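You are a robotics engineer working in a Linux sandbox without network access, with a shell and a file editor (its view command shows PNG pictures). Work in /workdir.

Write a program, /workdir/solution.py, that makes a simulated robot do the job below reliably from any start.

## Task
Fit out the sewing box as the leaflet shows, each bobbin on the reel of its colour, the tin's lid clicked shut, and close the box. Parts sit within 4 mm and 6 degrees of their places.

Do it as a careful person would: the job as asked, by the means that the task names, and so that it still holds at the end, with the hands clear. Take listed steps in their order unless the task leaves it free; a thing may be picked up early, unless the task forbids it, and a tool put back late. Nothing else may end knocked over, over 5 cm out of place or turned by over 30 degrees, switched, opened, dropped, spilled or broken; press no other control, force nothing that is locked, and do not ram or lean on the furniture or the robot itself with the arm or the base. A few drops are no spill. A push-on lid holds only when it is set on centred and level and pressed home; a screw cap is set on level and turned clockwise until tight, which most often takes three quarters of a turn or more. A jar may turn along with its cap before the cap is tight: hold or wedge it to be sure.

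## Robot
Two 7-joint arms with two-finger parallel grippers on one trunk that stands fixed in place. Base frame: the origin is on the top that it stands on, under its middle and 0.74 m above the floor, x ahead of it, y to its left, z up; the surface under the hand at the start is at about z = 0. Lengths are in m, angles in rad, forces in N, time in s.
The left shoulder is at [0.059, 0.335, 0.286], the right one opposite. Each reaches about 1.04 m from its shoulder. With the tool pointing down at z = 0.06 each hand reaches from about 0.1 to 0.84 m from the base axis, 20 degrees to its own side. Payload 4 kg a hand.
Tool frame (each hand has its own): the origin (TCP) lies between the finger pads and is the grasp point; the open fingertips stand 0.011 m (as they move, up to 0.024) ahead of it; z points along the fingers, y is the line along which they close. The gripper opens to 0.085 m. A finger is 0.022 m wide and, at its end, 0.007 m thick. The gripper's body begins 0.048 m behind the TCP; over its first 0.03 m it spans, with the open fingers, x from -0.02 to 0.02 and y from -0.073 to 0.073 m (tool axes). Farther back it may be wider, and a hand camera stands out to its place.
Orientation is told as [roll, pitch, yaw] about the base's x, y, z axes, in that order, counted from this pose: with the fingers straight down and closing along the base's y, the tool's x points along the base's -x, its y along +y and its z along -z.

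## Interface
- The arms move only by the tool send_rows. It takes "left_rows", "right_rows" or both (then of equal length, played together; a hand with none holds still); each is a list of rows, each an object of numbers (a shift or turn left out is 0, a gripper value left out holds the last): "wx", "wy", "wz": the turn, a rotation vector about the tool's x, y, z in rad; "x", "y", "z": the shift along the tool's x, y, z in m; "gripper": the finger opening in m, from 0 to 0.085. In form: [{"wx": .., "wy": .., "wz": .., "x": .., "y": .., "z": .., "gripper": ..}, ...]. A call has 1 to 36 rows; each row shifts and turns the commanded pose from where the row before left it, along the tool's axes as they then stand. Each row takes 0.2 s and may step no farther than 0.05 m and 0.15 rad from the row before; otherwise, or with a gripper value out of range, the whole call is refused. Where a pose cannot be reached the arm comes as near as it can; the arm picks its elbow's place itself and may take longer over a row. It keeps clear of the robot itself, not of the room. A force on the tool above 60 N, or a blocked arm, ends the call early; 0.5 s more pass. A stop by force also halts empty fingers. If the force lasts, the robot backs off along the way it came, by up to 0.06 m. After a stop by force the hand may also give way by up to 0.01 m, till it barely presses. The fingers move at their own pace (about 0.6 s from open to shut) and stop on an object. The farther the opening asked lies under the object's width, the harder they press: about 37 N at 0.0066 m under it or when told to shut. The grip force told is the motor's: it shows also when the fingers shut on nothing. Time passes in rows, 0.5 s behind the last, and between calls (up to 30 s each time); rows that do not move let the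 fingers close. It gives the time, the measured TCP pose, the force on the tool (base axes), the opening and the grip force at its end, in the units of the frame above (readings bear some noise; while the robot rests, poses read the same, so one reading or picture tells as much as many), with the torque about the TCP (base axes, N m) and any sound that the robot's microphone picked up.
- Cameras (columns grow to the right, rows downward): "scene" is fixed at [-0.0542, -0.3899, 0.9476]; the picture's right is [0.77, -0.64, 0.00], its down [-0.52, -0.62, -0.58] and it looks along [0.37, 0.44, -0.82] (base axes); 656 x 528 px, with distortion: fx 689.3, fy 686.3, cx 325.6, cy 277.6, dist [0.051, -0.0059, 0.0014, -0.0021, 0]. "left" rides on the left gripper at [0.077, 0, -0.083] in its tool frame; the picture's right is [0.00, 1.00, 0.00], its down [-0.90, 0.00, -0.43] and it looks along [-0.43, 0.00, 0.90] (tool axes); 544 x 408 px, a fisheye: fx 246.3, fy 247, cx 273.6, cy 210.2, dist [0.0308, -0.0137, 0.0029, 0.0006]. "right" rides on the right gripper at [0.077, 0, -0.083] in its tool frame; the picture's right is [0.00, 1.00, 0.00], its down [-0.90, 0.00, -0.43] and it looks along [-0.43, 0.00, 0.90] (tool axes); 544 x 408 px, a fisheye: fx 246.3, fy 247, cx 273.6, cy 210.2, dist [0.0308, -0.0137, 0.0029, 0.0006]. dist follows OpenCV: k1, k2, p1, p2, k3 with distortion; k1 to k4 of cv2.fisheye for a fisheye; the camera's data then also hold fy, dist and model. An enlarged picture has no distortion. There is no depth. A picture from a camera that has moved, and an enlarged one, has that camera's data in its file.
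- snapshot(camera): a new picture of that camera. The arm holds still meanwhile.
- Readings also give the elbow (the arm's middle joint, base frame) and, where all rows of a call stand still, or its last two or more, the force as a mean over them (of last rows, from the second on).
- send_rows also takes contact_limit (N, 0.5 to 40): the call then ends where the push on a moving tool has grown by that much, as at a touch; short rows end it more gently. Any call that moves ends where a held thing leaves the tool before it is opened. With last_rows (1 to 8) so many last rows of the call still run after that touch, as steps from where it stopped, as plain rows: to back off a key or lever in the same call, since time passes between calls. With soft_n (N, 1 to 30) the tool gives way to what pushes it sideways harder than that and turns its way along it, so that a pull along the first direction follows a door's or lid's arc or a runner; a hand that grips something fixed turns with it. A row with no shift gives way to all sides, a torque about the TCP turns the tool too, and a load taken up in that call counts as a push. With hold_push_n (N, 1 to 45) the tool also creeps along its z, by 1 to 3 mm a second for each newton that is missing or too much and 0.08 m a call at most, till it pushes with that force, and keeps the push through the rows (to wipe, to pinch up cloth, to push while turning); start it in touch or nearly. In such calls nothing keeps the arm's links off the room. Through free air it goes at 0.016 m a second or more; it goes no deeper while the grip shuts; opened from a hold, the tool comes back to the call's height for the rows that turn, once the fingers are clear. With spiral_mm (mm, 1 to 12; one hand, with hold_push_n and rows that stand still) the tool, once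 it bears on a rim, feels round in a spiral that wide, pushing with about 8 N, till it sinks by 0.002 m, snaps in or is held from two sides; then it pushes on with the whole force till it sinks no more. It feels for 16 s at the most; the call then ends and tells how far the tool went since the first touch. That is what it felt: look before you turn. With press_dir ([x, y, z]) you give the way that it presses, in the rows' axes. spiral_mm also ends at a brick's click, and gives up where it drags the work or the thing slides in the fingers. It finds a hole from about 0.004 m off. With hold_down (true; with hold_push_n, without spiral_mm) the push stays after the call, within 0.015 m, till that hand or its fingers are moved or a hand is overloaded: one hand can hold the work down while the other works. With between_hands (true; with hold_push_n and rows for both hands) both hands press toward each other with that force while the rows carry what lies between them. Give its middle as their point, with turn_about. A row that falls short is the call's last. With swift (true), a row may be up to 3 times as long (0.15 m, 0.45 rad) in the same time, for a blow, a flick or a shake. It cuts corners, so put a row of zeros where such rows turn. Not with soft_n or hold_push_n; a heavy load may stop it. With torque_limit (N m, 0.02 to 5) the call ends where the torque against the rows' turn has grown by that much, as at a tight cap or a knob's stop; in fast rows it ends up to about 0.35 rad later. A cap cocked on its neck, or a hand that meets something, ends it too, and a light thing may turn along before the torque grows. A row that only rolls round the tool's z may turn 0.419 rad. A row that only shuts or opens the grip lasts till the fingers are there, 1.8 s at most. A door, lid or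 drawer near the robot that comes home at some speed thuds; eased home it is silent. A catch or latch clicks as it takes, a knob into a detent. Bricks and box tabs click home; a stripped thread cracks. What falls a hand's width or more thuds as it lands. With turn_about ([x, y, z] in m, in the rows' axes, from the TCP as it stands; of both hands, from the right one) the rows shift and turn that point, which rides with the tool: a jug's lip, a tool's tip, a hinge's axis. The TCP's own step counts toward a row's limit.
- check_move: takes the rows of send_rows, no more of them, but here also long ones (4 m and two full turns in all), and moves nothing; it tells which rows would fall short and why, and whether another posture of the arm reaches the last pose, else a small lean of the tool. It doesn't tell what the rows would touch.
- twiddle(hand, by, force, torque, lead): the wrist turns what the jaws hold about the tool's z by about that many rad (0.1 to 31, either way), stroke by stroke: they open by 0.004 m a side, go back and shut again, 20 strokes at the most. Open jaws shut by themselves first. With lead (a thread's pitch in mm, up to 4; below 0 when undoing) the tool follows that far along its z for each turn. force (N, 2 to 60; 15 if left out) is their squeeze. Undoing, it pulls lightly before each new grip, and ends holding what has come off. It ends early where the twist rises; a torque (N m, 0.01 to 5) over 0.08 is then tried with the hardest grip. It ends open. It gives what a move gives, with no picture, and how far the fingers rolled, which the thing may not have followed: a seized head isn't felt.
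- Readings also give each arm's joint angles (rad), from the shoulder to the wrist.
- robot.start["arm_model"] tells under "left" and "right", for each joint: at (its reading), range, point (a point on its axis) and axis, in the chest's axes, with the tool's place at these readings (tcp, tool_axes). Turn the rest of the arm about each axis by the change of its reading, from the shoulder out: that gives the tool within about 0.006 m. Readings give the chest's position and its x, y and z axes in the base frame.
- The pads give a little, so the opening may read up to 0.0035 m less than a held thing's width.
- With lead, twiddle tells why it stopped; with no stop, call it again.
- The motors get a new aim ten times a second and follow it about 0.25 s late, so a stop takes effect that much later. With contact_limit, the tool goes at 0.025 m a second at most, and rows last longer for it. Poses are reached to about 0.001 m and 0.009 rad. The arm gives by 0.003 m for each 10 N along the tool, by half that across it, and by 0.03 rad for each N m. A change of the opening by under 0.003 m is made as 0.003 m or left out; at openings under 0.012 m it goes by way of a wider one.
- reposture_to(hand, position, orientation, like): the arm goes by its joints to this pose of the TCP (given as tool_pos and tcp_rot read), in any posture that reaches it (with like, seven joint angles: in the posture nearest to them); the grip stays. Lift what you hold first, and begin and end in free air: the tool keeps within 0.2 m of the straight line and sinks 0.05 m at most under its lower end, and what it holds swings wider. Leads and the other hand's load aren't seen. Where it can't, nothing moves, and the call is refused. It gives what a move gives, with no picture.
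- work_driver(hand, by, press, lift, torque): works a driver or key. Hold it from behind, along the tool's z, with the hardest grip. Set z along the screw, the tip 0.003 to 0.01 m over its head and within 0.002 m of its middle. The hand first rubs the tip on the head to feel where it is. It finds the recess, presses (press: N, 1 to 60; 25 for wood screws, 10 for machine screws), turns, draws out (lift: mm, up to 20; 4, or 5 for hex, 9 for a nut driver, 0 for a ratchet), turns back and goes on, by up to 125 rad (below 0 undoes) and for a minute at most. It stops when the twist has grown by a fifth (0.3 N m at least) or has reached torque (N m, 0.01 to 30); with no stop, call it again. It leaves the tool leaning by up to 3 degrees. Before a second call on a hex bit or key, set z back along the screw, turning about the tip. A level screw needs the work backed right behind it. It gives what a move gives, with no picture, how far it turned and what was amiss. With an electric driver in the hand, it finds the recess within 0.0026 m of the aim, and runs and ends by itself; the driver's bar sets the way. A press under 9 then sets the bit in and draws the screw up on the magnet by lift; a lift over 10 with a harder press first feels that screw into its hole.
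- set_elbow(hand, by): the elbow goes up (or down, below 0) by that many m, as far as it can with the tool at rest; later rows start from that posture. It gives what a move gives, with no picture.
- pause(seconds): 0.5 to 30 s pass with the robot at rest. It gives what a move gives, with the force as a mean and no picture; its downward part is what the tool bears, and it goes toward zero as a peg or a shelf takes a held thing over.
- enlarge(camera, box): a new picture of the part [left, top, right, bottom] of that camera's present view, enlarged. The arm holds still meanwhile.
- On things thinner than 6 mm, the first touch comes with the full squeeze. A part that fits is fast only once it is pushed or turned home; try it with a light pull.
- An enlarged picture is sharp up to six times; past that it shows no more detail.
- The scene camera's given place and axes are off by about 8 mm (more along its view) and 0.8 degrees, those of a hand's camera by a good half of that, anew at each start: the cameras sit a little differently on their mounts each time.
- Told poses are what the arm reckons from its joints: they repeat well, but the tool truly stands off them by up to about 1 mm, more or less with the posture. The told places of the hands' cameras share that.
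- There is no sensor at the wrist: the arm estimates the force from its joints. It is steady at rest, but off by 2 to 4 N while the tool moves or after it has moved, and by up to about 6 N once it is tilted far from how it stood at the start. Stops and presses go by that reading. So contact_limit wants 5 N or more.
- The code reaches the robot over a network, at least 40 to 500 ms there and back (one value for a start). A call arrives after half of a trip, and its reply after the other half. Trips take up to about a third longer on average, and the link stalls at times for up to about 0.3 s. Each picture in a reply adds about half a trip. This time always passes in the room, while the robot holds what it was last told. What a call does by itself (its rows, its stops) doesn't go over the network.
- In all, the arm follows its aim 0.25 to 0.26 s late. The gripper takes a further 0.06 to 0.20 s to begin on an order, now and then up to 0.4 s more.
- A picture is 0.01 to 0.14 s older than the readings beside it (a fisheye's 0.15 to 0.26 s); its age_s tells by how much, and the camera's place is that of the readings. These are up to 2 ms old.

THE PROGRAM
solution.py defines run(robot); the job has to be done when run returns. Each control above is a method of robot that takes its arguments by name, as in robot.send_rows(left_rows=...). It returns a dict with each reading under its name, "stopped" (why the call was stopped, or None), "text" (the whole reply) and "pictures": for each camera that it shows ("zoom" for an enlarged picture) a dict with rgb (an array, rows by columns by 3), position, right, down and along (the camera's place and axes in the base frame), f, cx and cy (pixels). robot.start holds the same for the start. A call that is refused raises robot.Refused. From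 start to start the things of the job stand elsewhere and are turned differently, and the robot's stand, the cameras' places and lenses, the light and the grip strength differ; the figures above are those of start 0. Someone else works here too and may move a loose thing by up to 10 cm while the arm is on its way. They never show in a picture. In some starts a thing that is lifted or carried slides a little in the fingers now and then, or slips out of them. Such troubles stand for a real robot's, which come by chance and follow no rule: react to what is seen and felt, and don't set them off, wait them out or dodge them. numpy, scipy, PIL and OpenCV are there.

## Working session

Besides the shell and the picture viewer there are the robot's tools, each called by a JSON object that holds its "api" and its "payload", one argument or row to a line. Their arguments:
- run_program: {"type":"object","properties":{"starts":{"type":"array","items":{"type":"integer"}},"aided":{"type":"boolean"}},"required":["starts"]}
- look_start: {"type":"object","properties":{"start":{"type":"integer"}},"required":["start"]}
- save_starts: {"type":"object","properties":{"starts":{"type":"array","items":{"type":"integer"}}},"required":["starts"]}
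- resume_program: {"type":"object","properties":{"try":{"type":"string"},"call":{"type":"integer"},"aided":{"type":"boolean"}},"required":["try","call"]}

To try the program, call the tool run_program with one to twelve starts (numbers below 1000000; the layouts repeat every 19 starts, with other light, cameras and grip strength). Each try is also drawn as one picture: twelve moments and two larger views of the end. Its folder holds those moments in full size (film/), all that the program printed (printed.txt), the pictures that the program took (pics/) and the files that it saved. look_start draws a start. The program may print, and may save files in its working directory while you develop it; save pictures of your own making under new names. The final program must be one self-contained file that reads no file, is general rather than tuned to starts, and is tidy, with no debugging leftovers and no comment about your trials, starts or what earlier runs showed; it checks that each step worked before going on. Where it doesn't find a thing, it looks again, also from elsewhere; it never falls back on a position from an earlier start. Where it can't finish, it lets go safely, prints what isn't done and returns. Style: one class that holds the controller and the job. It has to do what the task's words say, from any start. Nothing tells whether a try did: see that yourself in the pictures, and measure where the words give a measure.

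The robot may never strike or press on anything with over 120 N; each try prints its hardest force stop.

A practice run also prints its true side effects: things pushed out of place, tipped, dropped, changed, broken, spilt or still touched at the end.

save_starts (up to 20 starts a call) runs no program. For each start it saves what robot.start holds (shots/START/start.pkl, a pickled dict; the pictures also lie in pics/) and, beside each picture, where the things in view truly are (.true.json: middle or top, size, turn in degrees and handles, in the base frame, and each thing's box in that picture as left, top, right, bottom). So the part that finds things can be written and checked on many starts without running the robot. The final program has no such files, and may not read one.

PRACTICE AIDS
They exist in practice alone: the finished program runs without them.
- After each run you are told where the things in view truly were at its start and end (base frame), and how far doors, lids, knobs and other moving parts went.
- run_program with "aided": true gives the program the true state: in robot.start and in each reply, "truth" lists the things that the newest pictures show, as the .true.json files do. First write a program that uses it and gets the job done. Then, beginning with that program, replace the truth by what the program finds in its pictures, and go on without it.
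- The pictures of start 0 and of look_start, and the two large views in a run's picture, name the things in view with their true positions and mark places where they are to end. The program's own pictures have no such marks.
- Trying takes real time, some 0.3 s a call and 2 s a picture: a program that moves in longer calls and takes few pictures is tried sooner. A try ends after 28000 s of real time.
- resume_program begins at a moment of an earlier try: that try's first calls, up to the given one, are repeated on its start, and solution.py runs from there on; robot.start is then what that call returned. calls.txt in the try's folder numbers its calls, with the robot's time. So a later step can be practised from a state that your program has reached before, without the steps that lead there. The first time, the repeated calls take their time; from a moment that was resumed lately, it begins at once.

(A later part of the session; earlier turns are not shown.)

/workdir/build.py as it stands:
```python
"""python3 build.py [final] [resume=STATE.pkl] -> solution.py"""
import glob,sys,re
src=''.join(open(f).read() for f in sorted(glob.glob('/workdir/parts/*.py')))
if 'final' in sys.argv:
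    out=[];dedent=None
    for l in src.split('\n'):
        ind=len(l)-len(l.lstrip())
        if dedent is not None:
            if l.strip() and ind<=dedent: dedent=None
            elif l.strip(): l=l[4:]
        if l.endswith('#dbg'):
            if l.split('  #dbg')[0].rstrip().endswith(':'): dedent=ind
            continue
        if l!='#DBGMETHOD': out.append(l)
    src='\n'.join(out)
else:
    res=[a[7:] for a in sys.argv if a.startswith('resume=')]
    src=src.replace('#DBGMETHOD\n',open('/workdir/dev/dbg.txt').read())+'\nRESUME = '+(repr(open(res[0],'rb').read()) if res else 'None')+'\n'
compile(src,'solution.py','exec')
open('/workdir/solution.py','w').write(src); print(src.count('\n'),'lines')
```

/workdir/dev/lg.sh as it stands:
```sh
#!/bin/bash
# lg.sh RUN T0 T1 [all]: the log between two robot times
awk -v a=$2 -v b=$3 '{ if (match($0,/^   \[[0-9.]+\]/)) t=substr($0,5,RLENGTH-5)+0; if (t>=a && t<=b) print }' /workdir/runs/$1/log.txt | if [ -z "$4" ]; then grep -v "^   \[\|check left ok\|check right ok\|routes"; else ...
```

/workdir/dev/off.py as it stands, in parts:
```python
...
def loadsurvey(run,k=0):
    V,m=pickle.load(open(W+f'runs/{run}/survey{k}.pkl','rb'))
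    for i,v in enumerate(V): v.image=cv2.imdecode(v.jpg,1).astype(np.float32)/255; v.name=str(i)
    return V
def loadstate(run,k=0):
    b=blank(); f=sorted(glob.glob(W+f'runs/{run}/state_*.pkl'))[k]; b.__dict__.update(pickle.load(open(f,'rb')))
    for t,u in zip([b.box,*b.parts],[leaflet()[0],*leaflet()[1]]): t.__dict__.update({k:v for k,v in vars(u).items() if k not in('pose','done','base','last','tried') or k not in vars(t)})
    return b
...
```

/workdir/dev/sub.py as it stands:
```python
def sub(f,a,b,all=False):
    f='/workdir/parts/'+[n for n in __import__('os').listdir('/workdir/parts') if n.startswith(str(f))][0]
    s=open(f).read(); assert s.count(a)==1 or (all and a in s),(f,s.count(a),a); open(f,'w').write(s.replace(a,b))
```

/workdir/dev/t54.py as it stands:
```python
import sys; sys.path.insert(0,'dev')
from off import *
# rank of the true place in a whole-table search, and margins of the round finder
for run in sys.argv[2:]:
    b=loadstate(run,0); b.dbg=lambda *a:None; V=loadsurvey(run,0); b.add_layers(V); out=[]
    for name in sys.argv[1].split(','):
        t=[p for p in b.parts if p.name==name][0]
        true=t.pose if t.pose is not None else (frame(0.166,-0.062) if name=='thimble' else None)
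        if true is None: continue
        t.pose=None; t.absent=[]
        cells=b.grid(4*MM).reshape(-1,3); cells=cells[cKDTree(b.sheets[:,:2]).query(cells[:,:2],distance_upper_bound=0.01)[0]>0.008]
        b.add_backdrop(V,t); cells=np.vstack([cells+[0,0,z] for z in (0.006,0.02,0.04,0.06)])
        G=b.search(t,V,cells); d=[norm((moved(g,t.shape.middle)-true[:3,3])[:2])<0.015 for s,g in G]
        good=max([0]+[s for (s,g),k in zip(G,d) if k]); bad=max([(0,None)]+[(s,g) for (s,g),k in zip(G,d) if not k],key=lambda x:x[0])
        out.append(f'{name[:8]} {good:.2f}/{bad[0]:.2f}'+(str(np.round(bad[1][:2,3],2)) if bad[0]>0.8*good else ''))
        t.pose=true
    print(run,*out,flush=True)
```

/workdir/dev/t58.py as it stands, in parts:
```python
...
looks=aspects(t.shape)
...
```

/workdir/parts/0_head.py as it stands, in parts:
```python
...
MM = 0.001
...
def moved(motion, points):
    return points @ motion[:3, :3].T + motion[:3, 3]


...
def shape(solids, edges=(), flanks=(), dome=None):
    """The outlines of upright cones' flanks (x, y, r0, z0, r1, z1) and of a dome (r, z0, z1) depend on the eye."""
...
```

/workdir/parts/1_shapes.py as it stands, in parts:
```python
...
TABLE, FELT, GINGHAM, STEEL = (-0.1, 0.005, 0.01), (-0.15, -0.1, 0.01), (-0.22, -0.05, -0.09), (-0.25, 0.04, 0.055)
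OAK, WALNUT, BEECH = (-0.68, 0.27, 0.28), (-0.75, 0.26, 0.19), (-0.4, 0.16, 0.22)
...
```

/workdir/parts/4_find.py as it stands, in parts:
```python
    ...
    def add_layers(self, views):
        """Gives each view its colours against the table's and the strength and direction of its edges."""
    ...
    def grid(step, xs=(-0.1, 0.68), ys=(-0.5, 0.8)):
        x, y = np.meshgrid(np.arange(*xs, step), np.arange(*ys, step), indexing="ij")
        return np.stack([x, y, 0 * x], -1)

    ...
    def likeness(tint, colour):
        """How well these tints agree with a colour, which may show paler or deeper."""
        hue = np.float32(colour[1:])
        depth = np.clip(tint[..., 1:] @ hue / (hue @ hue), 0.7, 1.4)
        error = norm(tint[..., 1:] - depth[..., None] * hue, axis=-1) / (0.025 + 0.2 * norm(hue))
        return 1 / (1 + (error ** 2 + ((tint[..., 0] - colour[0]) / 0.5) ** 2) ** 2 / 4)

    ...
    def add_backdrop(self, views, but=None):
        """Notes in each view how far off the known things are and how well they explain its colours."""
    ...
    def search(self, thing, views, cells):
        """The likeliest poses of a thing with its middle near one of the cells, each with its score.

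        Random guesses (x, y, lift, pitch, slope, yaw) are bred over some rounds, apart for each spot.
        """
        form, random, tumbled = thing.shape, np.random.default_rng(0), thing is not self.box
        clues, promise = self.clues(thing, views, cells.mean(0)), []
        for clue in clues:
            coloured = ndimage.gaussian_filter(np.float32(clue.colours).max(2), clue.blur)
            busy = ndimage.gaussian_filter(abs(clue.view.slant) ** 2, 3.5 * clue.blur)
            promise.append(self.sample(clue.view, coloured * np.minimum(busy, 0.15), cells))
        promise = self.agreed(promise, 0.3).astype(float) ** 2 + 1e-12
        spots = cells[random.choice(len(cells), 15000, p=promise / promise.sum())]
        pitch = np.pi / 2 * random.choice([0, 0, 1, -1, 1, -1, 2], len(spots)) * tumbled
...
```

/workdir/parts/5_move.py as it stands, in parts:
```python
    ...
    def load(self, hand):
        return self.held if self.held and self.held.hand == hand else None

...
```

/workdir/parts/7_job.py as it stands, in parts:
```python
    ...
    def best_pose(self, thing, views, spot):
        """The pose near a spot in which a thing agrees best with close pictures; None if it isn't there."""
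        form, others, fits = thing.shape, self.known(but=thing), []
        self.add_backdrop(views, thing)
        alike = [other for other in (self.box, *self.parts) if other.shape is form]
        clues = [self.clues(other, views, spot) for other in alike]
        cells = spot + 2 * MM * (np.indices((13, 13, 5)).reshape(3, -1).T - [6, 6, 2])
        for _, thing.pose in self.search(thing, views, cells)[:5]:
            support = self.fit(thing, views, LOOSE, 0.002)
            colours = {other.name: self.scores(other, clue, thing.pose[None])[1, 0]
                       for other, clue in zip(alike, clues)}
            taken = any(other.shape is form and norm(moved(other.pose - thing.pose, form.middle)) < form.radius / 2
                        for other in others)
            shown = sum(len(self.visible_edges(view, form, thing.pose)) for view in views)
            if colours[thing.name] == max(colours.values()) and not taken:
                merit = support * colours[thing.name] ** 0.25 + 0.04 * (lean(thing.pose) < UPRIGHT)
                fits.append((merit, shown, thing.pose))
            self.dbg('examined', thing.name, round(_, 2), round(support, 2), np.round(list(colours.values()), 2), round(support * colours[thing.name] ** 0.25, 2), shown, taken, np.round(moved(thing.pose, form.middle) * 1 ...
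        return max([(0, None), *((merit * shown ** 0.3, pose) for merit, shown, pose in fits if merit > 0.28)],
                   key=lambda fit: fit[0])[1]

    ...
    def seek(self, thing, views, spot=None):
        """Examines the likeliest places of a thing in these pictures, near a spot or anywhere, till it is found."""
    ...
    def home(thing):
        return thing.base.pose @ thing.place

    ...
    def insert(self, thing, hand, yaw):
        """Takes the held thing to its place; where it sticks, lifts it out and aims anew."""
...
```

```bash
cd /workdir && cat parts/3_see.py; sed -n 278,290p parts/7_job.py; cat dev/t64.py
```

```text
    # Pictures

    @staticmethod
    def told(picture):
        """The camera's pose as the robot tells it."""
        pose = frame(*picture["position"])
        pose[:3, :3] = Rotation.from_matrix(np.stack([picture[k] for k in ("right", "down", "along")], 1)).as_matrix()
        return pose

    def make_view(self, hand, picture):
        told = self.told(picture)
        return Record(hand=hand, told=told, f=picture["f"], centre=np.array([picture["cx"], picture["cy"]]),
                      image=cv2.GaussianBlur(picture["rgb"].astype(np.float32) / 255, (0, 0), 0.8),
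                      tool=told @ inv(self.mount[hand]), opening=self.opening(hand))

    def enlarge(self, hand, box):
        return self.make_view(hand, self.robot.enlarge(camera=hand, box=[int(v) for v in box])["pictures"]["zoom"])

    def look(self, hand, points, margin=0.008):
        """An enlarged picture of as much of these points as the hand's camera sees."""
        lens = self.lens[hand]
        points = moved(inv(self.tool(hand) @ self.mount[hand] @ self.correction[hand]), points)
        off_axis = norm(points[:, :2], axis=1, keepdims=True) + 1e-9
        pixels = lens.f * points[:, :2] / off_axis * np.arctan2(off_axis, points[:, 2:]) + lens.centre
        first, last = np.array([60, 4]), lens.size - [60, 40]
        spare = lens.f * margin / norm(points, axis=1).min()
        low, high = np.clip(pixels.min(0) - spare, first, last), np.clip(pixels.max(0) + spare, first, last)
        half = np.clip((high - low).max(), 150, (last - first).min()) // 2
        middle = np.clip((low + high) // 2, first + half, last - half)
        return self.enlarge(hand, [*(middle - half), *(middle + half)])

    def look_wide(self, hand):
        return [self.enlarge(hand, (left, 8, left + 260, 268)) for left in (22, 262)]

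    def look_at(self, hand, thing):
        return self.look(hand, moved(thing.pose, thing.shape.surface))

    def camera(self, view):
        return view.told @ self.correction[view.hand]

    @staticmethod
    def project(view, points):
        """Pixels of points given in the camera's frame, and which of them lie in the picture."""
        pixels = view.f * points[..., :2] / np.maximum(points[..., 2:], 0.01) + view.centre
        height, width = view.image.shape[:2]
        inside = (points[..., 2] > 0.02) & (pixels > 3).all(-1) & (pixels < [width - 4, height - 4]).all(-1)
        return pixels, inside

    def visible_edges(self, view, form, pose, others=()):
        """The edge points of a shape that neither it, the fingers nor the other things hide."""
        camera = self.camera(view)
        eye = camera[:3, 3]
        edges = outline(form, moved(inv(pose), eye))
        edges = edges[self.project(view, moved(inv(camera) @ pose, edges[:, :3]))[1]]
        fingers = gripper(view.opening)[:-1]
        for solids, place in [(form.solids, pose), (fingers, view.tool), *((o.shape.solids, o.pose) for o in others)]:
            edges = edges[~hidden(solids, moved(inv(place) @ pose, edges[:, :3]), moved(inv(place), eye))]
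        return edges

    @staticmethod
    def edge_peaks(view, pixels, normals, reach):
        """Offsets and weights of the colour edges along each normal; a change of hue counts most."""
        offsets = np.arange(-reach - 2, reach + 2.01, 0.5)
        samples = (pixels[:, None] + normals[:, None] * offsets[:, None]).astype(np.float32)
        along = (normals[:, None, ::-1] * [-1, 1]).astype(np.float32)
        profile = sum(cv2.remap(view.image, samples + k * along, None, cv2.INTER_CUBIC,
                                borderMode=cv2.BORDER_REPLICATE) for k in (-2, 0, 2)) / 3
        slope = np.gradient(profile, 0.5, axis=1)
        colour = ndimage.gaussian_filter1d(profile, 8, axis=1) + 0.03
        level = norm(colour, axis=2)
        shade = (slope * colour).sum(2) / level
        strength = np.sqrt(shade ** 2 + 9 * np.maximum((slope ** 2).sum(2) - shade ** 2, 0)) / level
        before, here, after = strength[:, :-2], strength[:, 1:-1], strength[:, 2:]
        peak = (here > before) & (here >= after)
        shift = np.where(peak, 0.25 * (before - after) / np.minimum(before - 2 * here + after, -1e-9), 0)
        return offsets[1:-1] + shift, np.where(peak, here ** 2 / (here ** 2 + 0.03 ** 2), 0)

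    def align(self, views, form, chain, spread, reaches, others=()):
        """Fits a shape's edges to pictures.

        chain(values, view) gives the shape's pose in that view's camera; the values are expected within
        spread of zero. Returns them and, for each view, the share of the edge points that found an edge.
        """
        spread = np.array(spread, float)
        values, support = np.zeros(len(spread)), np.zeros(len(views))
        for reach in reaches:
            rows = []
            for index, view in enumerate(views):
                local = chain(values * spread, view)
                edges = self.visible_edges(view, form, self.camera(view) @ local, others)
                if len(edges) < 8:
                    continue
                points = edges[:, :3]
                pixels = self.project(view, moved(local, points))[0]
                along = self.project(view, moved(local, points + 1e-5 * edges[:, 3:]))[0] - pixels
                normals = along[:, ::-1] * [1, -1] / (norm(along, axis=1, keepdims=True) + 1e-12)
                slopes = [((self.project(view, moved(chain((values + step) * spread, view), points))[0] - pixels)
                           * normals).sum(1) / 1e-3 for step in 1e-3 * np.eye(len(spread))]
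                rows.append((np.stack(slopes, 1), *self.edge_peaks(view, pixels, normals, reach),
                             np.full(len(points), index)))
            if not rows:
                break
            slopes, offsets, weights, owner = map(np.concatenate, zip(*rows))
            step = np.zeros(len(spread))
            for blur in np.geomspace(0.7 * reach, 0.9, 12):
                pull = weights * np.exp(-0.5 * ((offsets - (slopes @ step)[:, None]) / blur) ** 2)
                total = pull.sum(1)
                trust, target = total / (total + 0.1), (pull * offsets).sum(1) / (total + 1e-12)
                step = np.linalg.solve(slopes.T @ (slopes * trust[:, None]) + np.eye(len(spread)),
                                       slopes.T @ (trust * target) - values)
            values += step
            with np.errstate(invalid="ignore"):
                support = np.bincount(owner, pull.max(1), len(views)) / np.bincount(owner, minlength=len(views))
        return values * spread, support

    def fit(self, thing, views, spread, reach, axes=None):
        """Corrects the pose of a thing, which is off by less than reach; returns how well it shows.

        spread tells how far it may shift along and turn about the room's axes, or those given.
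        """
        pose = thing.pose
        axes = frame(*moved(pose, thing.shape.middle)) if axes is None else axes
        scale = max(view.f / norm(self.camera(view)[:3, 3] - pose[:3, 3]) for view in views)
        others = [other for other in self.known(but=thing) if norm(other.pose[:2, 3] - pose[:2, 3]) < 0.25]
        local = inv(axes) @ pose
        values, support = self.align(views, thing.shape,
                                     lambda values, view: inv(self.camera(view)) @ axes @ frame(*values) @ local,
                                     spread, np.geomspace(np.clip(reach * scale, 4, 40), 3, 4), others)
        thing.pose = axes @ frame(*values) @ local
        self.dbg('fit', thing, views, others, np.round(values * 1000, 1), np.round(support, 2))  #dbg
        return np.nanmean(support) if np.isfinite(support).any() else 0.0

    def calibrate(self, hand):
        """Finds how the hand's camera sits on its mount from all its sets of pictures of the box."""
        views = [view for view in self.gauge if view.hand == hand]
        sets = sorted({view.set for view in views})

        def chain(values, view):
            x, y, yaw = values[6:].reshape(-1, 3)[sets.index(view.set)]
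            return inv(view.told @ first @ frame(*values[:6])) @ view.box @ frame(x, y, yaw=yaw)

        first = self.correction[hand]
        spread = [0.005] * 3 + [0.01] * 3 + [0.003, 0.003, 0.02] * len(sets)
        values, support = self.align(views, BOX, chain, spread, (14, 8, 4, 3, 2))
        self.correction[hand] = first @ frame(*values[:6])
        self.dbg('calibrate', hand, np.round(values * 1000, 1), np.round(support, 2))  #dbg
        if not np.nanmedian(support) > 0.5:
            raise RuntimeError(f"the {hand} camera's pictures of the box disagree")


    @staticmethod
    def home(thing):
        return thing.base.pose @ thing.place

    def jiggle(self, hand, middle, size):
        """Circles round a pose, so that a held thing that rests on a rim finds its way in."""
        ring = [middle + size * np.r_[x, y, 0, 0, 0, 0] for x, y in ((1, 0), (0, 1), (-1, 0), (0, -1), (1, 0))]
        self.send(hand, self.rows(hand, [middle, *ring, middle], MM, 1), middle)

    def lower(self, thing, hand, goal):
        """Lowers the held thing to the goal, and jiggles it just past each height at which it may catch."""
        play = (2.3 if thing.plan else 1.2) * MM
        for height in (*(thing.catches - 2 * MM), 0):
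# upper bound: is there any grip at all on a part that lies in the box?
exec(open('/workdir/dev/t63.py').read().rsplit('if __name__',1)[0])
def grips(t,n):
    H=t.shape.hull[:,2].max(); out=[]
    while len(out)<n:
        end=rng.random()<0.25 and lean(t.pose)>1
        turn=rng.uniform(0,6.3)
        if end: w=H; base=t.pose@frame(yaw=turn)@frame(z=H/2,roll=np.pi/2); c=(rng.uniform(-8,8),rng.uniform(0,12))
        else:
            w=t.width; h=rng.uniform(0.15,0.8)*H if H>0.015 else H/2
            base=t.pose@frame(yaw=turn)@frame(z=h,pitch=rng.uniform(-np.pi,np.pi)); c=(rng.uniform(-8,8),rng.uniform(3,20))
        tool=base@frame(c[0]*MM,0,c[1]*MM-fingertip(w))
        if tool[2,2]<-0.7 and abs(tool[2,1])<0.55: out.append((tool,w))
    return out
def feasible(b,t,G,pts,spare):
    pts=pts[norm(pts[:,:2]-t.pose[:2,3],axis=1)<0.13]; pts=pts[pts[:,2]<0.11]; n=0
    for tool,w in G:
        s=gripper(w+spare)
        if lowest(s,tool)>0.008 and b.clearance(s[:4],tool,pts,0.002)>MM and b.clearance(s[4:],tool,pts,0.002)>MM:
            n+=1
            if n>2: break
    return n
b=setup(sys.argv[2]); N=int(sys.argv[3])
for t in b.parts:
    if t.name in sys.argv[4].split(','):
        tot=np.zeros(5)
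        for k in range(N):
            t.pose=inbox(b,t,k%4>0,b.home(t)[:2,3],0.03)
            if t.pose is None: continue
            G=grips(t,2500); cov=lambda L:np.vstack([moved(o.pose,o.shape.surface) for o in L])
            full=[o for o in b.known(t) if o is b.box or o.done]; fixed=[o for o in full if o.plan]; bare=[o for o in fixed if 'short' not in o.name]
            r=[feasible(b,t,G,cov(L),s) for L,s in ((full,.012),(full,.006),(fixed,.012),(fixed,.006),(bare,.006))]
            l=inv(b.box.pose)@t.pose; tot+=np.array(r)>0
            print(t.name,moved(l,t.shape.middle)*1000//1,l[:3,2].round(1),r,flush=True)
        print('TOTAL',t.name,tot,'of',N,flush=True)
    t.pose=b.home(t); t.done=True
```

```bash
cd /workdir && cp -r parts bak/parts_1850 && python3 dev/t54.py thimble 026_start63 026_start56 026_start28 027_start35 027_start36 027_start39 027_start43 027_start48 027_start49 2>&1 | tail -12
cat > /tmp/e.py <<'E'
import sys; sys.path.insert(0,'/workdir/dev')
from sub import sub
sub(4,'''                explained[front] = np.max([0 * depth[front], *(self.likeness(tint[front], colour)
                                                               for colour in coats.values())], 0)
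''','''                explained[front] = np.choose(coat_at(coats, eye[2] + ways[front, 2] * reach[front]),
                                             [self.likeness(tint[front], colour) for colour in coats.values()] or [0])
''')
sub(4,'''        coat = np.searchsorted(list(thing.coats), looks.points[:, count:, 2] / MM + 0.1).clip(1) - 1
''','''        coat = coat_at(thing.coats, looks.points[:, count:, 2])
''')
sub(0,'''def lean(pose):''','''def coat_at(coats, heights):
    """Which of a thing's colours shows at each of these heights on it."""
    return np.searchsorted(list(coats), heights / MM + 0.1).clip(1) - 1


def lean(pose):''')
sub(2,'{0: FELT, 9: OAK}, None, (0, 0, 0, 0), (), 0, (), symmetric=False, plan=(FELT, 78, 118, 12))','{0: OAK, 8: FELT, 9: OAK}, None, (0, 0, 0, 0), (), 0, (), symmetric=False,\n               plan=(FELT, 78, 118, 12))')
E
python3 /tmp/e.py; python3 dev/t58.py; python3 dev/t54.py thimble 026_start63 026_start56 026_start28 027_start35 027_start36 027_start39 027_start43 027_start48 027_start49 2>&1 | tail -12
```

```text
026_start63 thimble 0.26/0.17
026_start56 thimble 0.20/0.19[0.5  0.43]
026_start28 thimble 0.32/0.14
027_start35 thimble 0.26/0.15
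027_start36 thimble 0.30/0.18
027_start39 thimble 0.38/0.17
027_start43 thimble 0.37/0.15
027_start48 thimble 0.27/0.19
027_start49 thimble 0.27/0.21
[0.61 0.61 0.61 0.58 0.6  0.57 0.76 0.8  0.81] [-0.04759933 -0.02211283  0.01683307] 1.5074312841647786
[[-1.17, -0.73, -0.63], [0.07, 0.12, 0.17], [0.13, 0.22, 0.36]] 0.01 0.1
[[-0.77, -0.56, -0.35], [0.06, 0.11, 0.16], [0.07, 0.17, 0.26]] 0.02 0.24
[[-0.6, -0.37, -0.14], [0.03, 0.09, 0.15], [0.02, 0.1, 0.24]] 0.24 0.46
[[-1.01, -0.72, -0.46], [0.03, 0.11, 0.18], [0.04, 0.18, 0.26]] 0.17 0.19
[[0.36674429]
 [0.13113096]]
026_start63 thimble 0.26/0.16
026_start56 thimble 0.19/0.19[0.5  0.42]
026_start28 thimble 0.32/0.15
027_start35 thimble 0.26/0.14
027_start36 thimble 0.29/0.19
027_start39 thimble 0.38/0.15
027_start43 thimble 0.37/0.15
027_start48 thimble 0.28/0.19
027_start49 thimble 0.27/0.19
```

```bash
cd /workdir && cat > dev/t70.py <<'E'
exec(open('/workdir/dev/off.py').read())
run='027_start48'
fs=sorted(glob.glob(W+f'runs/{run}/state_*.pkl')); ts=[float(f.split('_')[-1][:-4]) for f in fs]
b=loadstate(run,int(np.argmin(abs(np.array(ts)-1438)))); b.dbg=lambda *a:None
true=np.load('/tmp/thimble48.npy')
t=[p for p in b.parts if p.name=='thimble'][0]
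print(sorted(os.path.basename(f) for f in glob.glob(W+f'runs/{run}/survey*.pkl')))
for k in map(int,sys.argv[1:]):
  V=loadsurvey(run,k); b.add_layers(V); print(k,len(V))
  for coat in (STEEL,(-0.4,0.06,0.1),(-0.45,0.07,0.12),(-0.55,0.09,0.15)):
   for R in (0.07,0.24):
    t.coats={0:coat}; t.pose=None; t.absent=[]
    spot=b.home(t)[:3,3]
    cells=b.grid(4*MM).reshape(-1,3); cells=cells[norm(cells[:,:2]-spot[:2],axis=1)<R]
    b.add_backdrop(V,t); cells=np.vstack([cells+[0,0,z] for z in (0.006,0.02,0.04,0.06)])
    G=b.search(t,V,cells); d=[norm((moved(g,t.shape.middle)-moved(true,t.shape.middle))[:2])<0.012 for s,g in G]
    good=max([0]+[s for (s,g),k in zip(G,d) if k]); bad=max([(0,None)]+[(s,g) for (s,g),k in zip(G,d) if not k],key=lambda x:x[0])
    print(coat,R,f'{good:.2f}/{bad[0]:.2f}',np.round(moved(inv(b.box.pose)@bad[1],t.shape.middle)*1000))
E
bash dev/lg.sh 027_start48 1380 1700 | cut -c1-150 | head -50; ls runs/027_start48/survey*
```

```text
  lower 0 [ 0.   0.6  4.6 -1.   2.  -0.1]
  lower 0 [0.3 1.6 4.5 1.  5.  0.9]
  lower 0 [0.4 1.8 2.7 1.  3.  2.9]
  fit#99 needle case [-0.3  0.1  0.2 -1.1 -0.1  0. ] [0.54] at [224.1 183.8  10.7] -180.79
  grip 0.54 0.62 [ 0.1 -2.5  5.4] [ 0.    -0.038 -0.   ]
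  rise 2.7 [-1.9  0.4]
  TROUBLE the right arm fell short of its goal 
=== needle case t=1408.4 real=1924
=== thimble t=1408.4 real=1924
  plan thimble right [0.393 0.239 0.039 0.    0.    0.114] [ 0.224  0.218  0.043  0.     0.    -1.326] 1.66
  fit#100 thimble [-1.3 -2.8  0.   0.   0.   0. ] [0.38] at [391.5 235.7   3.7] -98.48
  fit#101 thimble [-1.9 -0.1  0.   0.   0.  -0. ] [0.46] at [389.6 235.3   3.7] -98.48
  fit#102 thimble [ -1.1   0.6   1.1  -0.8 -14.    0. ] [0.49] at [224.  219.  103.1] -181.16
  grip 0.49 0.62 [ 1.4 -2.4 -3.2] [ 0.009 -0.026  0.   ]
  fit#103 box [-0.5 -0.   0.4  0.   0.  -1.4] [0.73] at [222.6 162.1   0.3] -181.04
  TROUBLE the thimble has slipped out of the fingers 
=== thimble t=1438.0 real=1960
  survey19 8 views
  guess thimble 0.2 [369. 136.  11.] 1.54
  survey20 3 views
  examined thimble 0.06 0.31 [0.37] 0.24 238 False [367. 137.   8.] 1.93
  examined thimble 0.05 0.35 [0.42] 0.28 272 False [368. 126.  11.] 1.95
  examined thimble 0.05 0.24 [0.58] 0.21 220 False [373. 145.  10.] 1.33
  examined thimble 0.05 0.24 [0.43] 0.2 240 False [367. 115.   9.] 1.94
  examined thimble 0.04 0.27 [0.48] 0.22 278 False [373. 155.  20.] 1.95
  plan thimble left [ 0.384  0.125  0.026  0.    -0.75   3.135] [ 0.235 -0.095  0.021  0.     1.2    0.785] 4.44
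  sweep [-7, 8, 3, 3]
  plan thimble left [ 0.384  0.125  0.026  0.    -0.75   3.135] [ 0.239 -0.099  0.021  0.     1.2    0.524] 4.45
  sweep [-7, 8, 3, -5]
  plan thimble left [ 0.384  0.125  0.029  0.    -0.75   3.135] [ 0.312 -0.07   0.02   0.     1.2    1.047] 4.48
  sweep [-8, 8, 2, 2]
  plan thimble left [ 0.384  0.125  0.026  0.    -0.75   3.135] [ 0.241 -0.104  0.021 -0.     1.2    0.262] 5.07
  sweep [-7, 8, 3, -30]
  plan thimble left [ 0.382  0.125  0.029  0.    -0.45   3.135] [ 0.316 -0.014  0.039  0.     0.4    3.927] 2.38
  fit#104 thimble [-1.4  0.5  0.   0.   0.  12.6] [0.06] at [357.  126.   13.4] -269.63
  TROUBLE the thimble isn't where it was 
=== thimble t=1531.3 real=2079
  survey21 8 views
  guess thimble 0.11 [501. 263.   9.] 1.63
  survey22 3 views
  examined thimble 0.07 0.17 [0.31] 0.13 250 False [496. 259.  19.] 1.45
  examined thimble 0.05 0.14 [0.39] 0.11 227 False [499. 277.  17.] 1.17
  examined thimble 0.05 0.16 [0.38] 0.12 253 False [520. 294.   6.] 2.15
  examined thimble 0.05 0.2 [0.37] 0.15 251 False [519. 279.   7.] 2.17
  examined thimble 0.04 0.28 [0.25] 0.2 291 False [519. 255.   7.] 2.19
  guess thimble 0.1 [346. 266.  10.] 1.56
  survey23 3 views
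  examined thimble 0.06 0.18 [0.28] 0.13 238 False [334. 269.  10.] 1.92
  examined thimble 0.05 0.16 [0.24] 0.11 240 False [325. 269.   9.] 1.92
  examined thimble 0.05 0.13 [0.25] 0.09 202 False [345. 269.   8.] 1.89
runs/027_start48/survey0.pkl
runs/027_start48/survey1.pkl
runs/027_start48/survey10.pkl
runs/027_start48/survey11.pkl
runs/027_start48/survey12.pkl
runs/027_start48/survey13.pkl
runs/027_start48/survey14.pkl
runs/027_start48/survey15.pkl
runs/027_start48/survey16.pkl
runs/027_start48/survey17.pkl
runs/027_start48/survey18.pkl
runs/027_start48/survey19.pkl
runs/027_start48/survey2.pkl
runs/027_start48/survey20.pkl
runs/027_start48/survey21.pkl
runs/027_start48/survey22.pkl
runs/027_start48/survey23.pkl
runs/027_start48/survey24.pkl
runs/027_start48/survey25.pkl
runs/027_start48/survey26.pkl
runs/027_start48/survey27.pkl
runs/027_start48/survey28.pkl
runs/027_start48/survey29.pkl
runs/027_start48/survey3.pkl
runs/027_start48/survey30.pkl
runs/027_start48/survey31.pkl
runs/027_start48/survey32.pkl
runs/027_start48/survey33.pkl
runs/027_start48/survey34.pkl
runs/027_start48/survey35.pkl
runs/027_start48/survey36.pkl
runs/027_start48/survey37.pkl
runs/027_start48/survey38.pkl
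runs/027_start48/survey39.pkl
runs/027_start48/survey4.pkl
runs/027_start48/survey40.pkl
runs/027_start48/survey41.pkl
runs/027_start48/survey42.pkl
runs/027_start48/survey43.pkl
runs/027_start48/survey44.pkl
runs/027_start48/survey45.pkl
runs/027_start48/survey46.pkl
runs/027_start48/survey47.pkl
runs/027_start48/survey48.pkl
runs/027_start48/survey49.pkl
runs/027_start48/survey5.pkl
runs/027_start48/survey50.pkl
runs/027_start48/survey51.pkl
runs/027_start48/survey52.pkl
runs/027_start48/survey53.pkl
runs/027_start48/survey54.pkl
runs/027_start48/survey55.pkl
runs/027_start48/survey56.pkl
runs/027_start48/survey57.pkl
runs/027_start48/survey58.pkl
runs/027_start48/survey59.pkl
runs/027_start48/survey6.pkl
runs/027_start48/survey60.pkl
runs/027_start48/survey61.pkl
runs/027_start48/survey62.pkl
runs/027_start48/survey63.pkl
runs/027_start48/survey64.pkl
runs/027_start48/survey65.pkl
runs/027_start48/survey66.pkl
runs/027_start48/survey67.pkl
runs/027_start48/survey68.pkl
runs/027_start48/survey7.pkl
runs/027_start48/survey8.pkl
runs/027_start48/survey9.pkl
```

```bash
cd /workdir && python3 dev/t70.py 19 2>&1 | tail -9
```

```text
19 8
(-0.25, 0.04, 0.055) 0.07 0.15/0.04 [-106.   45.    9.]
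(-0.25, 0.04, 0.055) 0.24 0.00/0.20 [ 28. 146.  10.]
(-0.4, 0.06, 0.1) 0.07 0.19/0.10 [-54.  -3.  16.]
(-0.4, 0.06, 0.1) 0.24 0.19/0.19 [ 23. 147.  11.]
(-0.45, 0.07, 0.12) 0.07 0.19/0.10 [-53.  -3.  12.]
(-0.45, 0.07, 0.12) 0.24 0.20/0.19 [ 29. 146.  10.]
(-0.55, 0.09, 0.15) 0.07 0.22/0.17 [-56.   2.  14.]
(-0.55, 0.09, 0.15) 0.24 0.23/0.18 [ 29. 146.  10.]
```

```bash
cd /workdir && cat > /tmp/e.py <<'E'
import sys; sys.path.insert(0,'/workdir/dev')
from sub import sub
sub(2,'THIMBLE, {0: STEEL}, box','THIMBLE, {0: (-0.38, 0.06, 0.095)}, box')
sub(7,'''    def seek(self, thing, views, spot=None):
        """Examines the likeliest places of a thing in these pictures, near a spot or anywhere, till it is found."""
        cells = self.grid(4 * MM).reshape(-1, 3)
        if spot is not None:
            cells = cells[norm(cells[:, :2] - spot[:2], axis=1) < 0.24]
''','''    def seek(self, thing, views, tries=5, spot=(0, 0), reach=np.inf):
        """Examines the likeliest places of a thing in these pictures, within reach of a spot, till it is found."""
        cells = self.grid(4 * MM).reshape(-1, 3)
        cells = cells[norm(cells[:, :2] - spot[:2], axis=1) < reach]
''')
sub(7,'for _ in range(3 if spot is not None else 5):','for _ in range(tries):')
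sub(7,'if views and self.seek(thing, views, spot):','if views and any(self.seek(thing, views, tries, spot, reach) for tries, reach in ((1, 0.07), (3, 0.24))):')
E
python3 /tmp/e.py;  python3 dev/t54.py thimble 026_start63 026_start56 026_start28 027_start35 027_start36 027_start39 027_start43 027_start48 027_start49 2>&1 | tail -12
```

```text
026_start63 thimble 0.23/0.15
026_start56 thimble 0.00/0.16[0.37 0.16]
026_start28 thimble 0.30/0.16
027_start35 thimble 0.24/0.15
027_start36 thimble 0.27/0.18
027_start39 thimble 0.37/0.15
027_start43 thimble 0.35/0.15
027_start48 thimble 0.26/0.22[0.36 0.23]
027_start49 thimble 0.25/0.22[0.45 0.5 ]
```

```bash
cd /workdir && cat > /tmp/e.py <<'E'
import sys; sys.path.insert(0,'/workdir/dev')
from sub import sub
sub(2,'THIMBLE, {0: (-0.38, 0.06, 0.095)}, box','THIMBLE, {0: STEEL}, box')
E
python3 /tmp/e.py
cat > dev/t71.py <<'E'
import glob,re,sys,collections
out=collections.defaultdict(list)
for f in sorted(glob.glob('/workdir/runs/02[0-9]_*/log.txt'))+sorted(glob.glob('/workdir/runs/03[0-9]_*/log.txt')):
    L=open(f).read().split('\n'); i=0
    while i<len(L):
        m=re.match(r'\s*examined (.*?) (-?[\d.]+) ([\d.]+) \[(.*?)\] ([\d.]+) (\d+) (True|False) \[(.*?)\] ([\d.]+)',L[i])
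        if not m: i+=1; continue
        name=m[1]; best=(0,)
        while i<len(L) and (L[i].strip().startswith('examined') or L[i].strip().startswith('fit#')):
            m=re.match(r'\s*examined (.*?) (-?[\d.]+) ([\d.]+) \[(.*?)\] ([\d.]+) (\d+) (True|False) \[(.*?)\] ([\d.]+)',L[i])
            if m and m[7]=='False': best=max(best,(float(m[5])+0.04*(float(m[9])<0.12),float(m[2]),float(m[3])))
            i+=1
        if best[0]>0.27:
            fate='?'
            for l in L[i:]:
                if 'TROUBLE' in l and name in l: fate='x' if ('where it was' in l or 'between' in l) else 'ok'; break
                if re.match(r'\s*(guess|examined) '+name,l): fate='rej'; break
                if l.strip().startswith('grip') and cur==name: fate='ok'; break
                if l.strip().startswith('plan '): cur=re.match(r'\s*plan (.*?) (left|right) \[',l)[1]
                elif 'cur' not in dir(): cur=''
            out[name.split()[-1]].append((round(best[0],2),best[1],fate))
for k,v in out.items():
    print(k,'ok:',' '.join(f'{a}/{b}' for a,b,c in sorted(v) if c=='ok' and a<0.55),f'(+{sum(c=="ok" and a>=.55 for a,b,c in v)})',' BAD:',' '.join(f'{a}/{b}{c[0]}' for a,b,c in sorted(v) if c!='ok'))
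E
python3 dev/t71.py | cut -c1-700
```

```text
bobbin ok: 0.38/0.28 0.41/0.2 0.41/0.21 0.41/0.31 0.42/0.31 0.42/0.35 0.44/0.3 0.44/0.3 0.44/0.34 0.44/0.34 0.46/0.23 0.46/0.25 0.46/0.31 0.48/0.3 0.48/0.32 0.48/0.34 0.48/0.36 0.49/0.35 0.5/0.28 0.5/0.33 0.51/0.32 0.51/0.35 0.51/0.36 0.52/0.26 0.52/0.33 0.53/0.37 0.53/0.38 0.53/0.38 0.54/0.3 0.54/0.36 (+10)  BAD: 0.46/0.32r 0.48/0.3r 0.51/0.31r
case ok: 0.31/0.13 0.38/0.3 0.4/0.34 0.4/0.34 0.4/0.35 0.41/0.37 0.42/0.38 0.42/0.38 0.43/0.36 0.44/0.39 0.45/0.38 0.45/0.38 0.47/0.36 0.47/0.37 0.48/0.37 0.49/0.41 0.5/0.37 0.52/0.37 0.52/0.37 0.53/0.38 0.53/0.38 0.53/0.38 0.54/0.38 (+7)  BAD: 0.43/0.38?
thimble ok: 0.3/0.15 0.38/0.25 0.41/0.25 0.41/0.27 0.41/0.29 0.43/0.24 0.43/0.26 0.43/0.27 0.43/0.28 0.44/0.25 0.44/0.27 0.44/0.27 0.44/0.28 0.45/0.25 0.45/0.28 0.46/0.26 0.46/0.28 0.46/0.28 0.46/0.3 0.48/0.29 0.51/0.28 0.51/0.28 0.53/0.27 (+0)  BAD: 0.28/0.05x 0.4/0.27?
divider ok:  (+5)  BAD: 
pincushion ok: 0.44/0.35 (+0)  BAD: 0.37/0.34? 0.37/0.34? 0.39/0.34? 0.41/0.32?
rail ok:  (+4)  BAD: 
reel ok: 0.38/0.35 0.41/0.37 0.44/0.35 (+4)  BAD: 0.51/0.21? 0.57/0.25? 0.59/0.28?
tin ok: 0.39/0.36 0.4/0.36 0.41/0.35 0.41/0.36 0.42/0.18 0.43/0.36 0.44/0.38 0.45/0.22 0.46/0.23 0.47/0.22 0.47/0.23 0.47/0.23 0.48/0.22 0.5/0.23 (+0)  BAD: 
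lid ok: 0.47/0.26 0.52/0.22 (+1)  BAD: 0.38/0.3?
```

```bash
cd /workdir && cat > /tmp/e.py <<'E'
import sys; sys.path.insert(0,'/workdir/dev')
from sub import sub
sub(7,'''        for _, thing.pose in self.search(thing, views, cells)[:5]:
''','''        for score, thing.pose in self.search(thing, views, cells)[:5]:
''')
sub(7,'if colours[thing.name] == max(colours.values()) and not taken:','if score > 0.08 and colours[thing.name] == max(colours.values()) and not taken:')
sub(7,"thing.name, round(_, 2), round(support, 2)","thing.name, round(score, 2), round(support, 2)")
sub(4,'form, random, tumbled = thing.shape, np.random.default_rng(0), thing is not self.box','form, random, tumbled = thing.shape, np.random.default_rng(thing.rounds), thing is not self.box')
E
python3 /tmp/e.py; python3 build.py
```

```text
1909 lines
```

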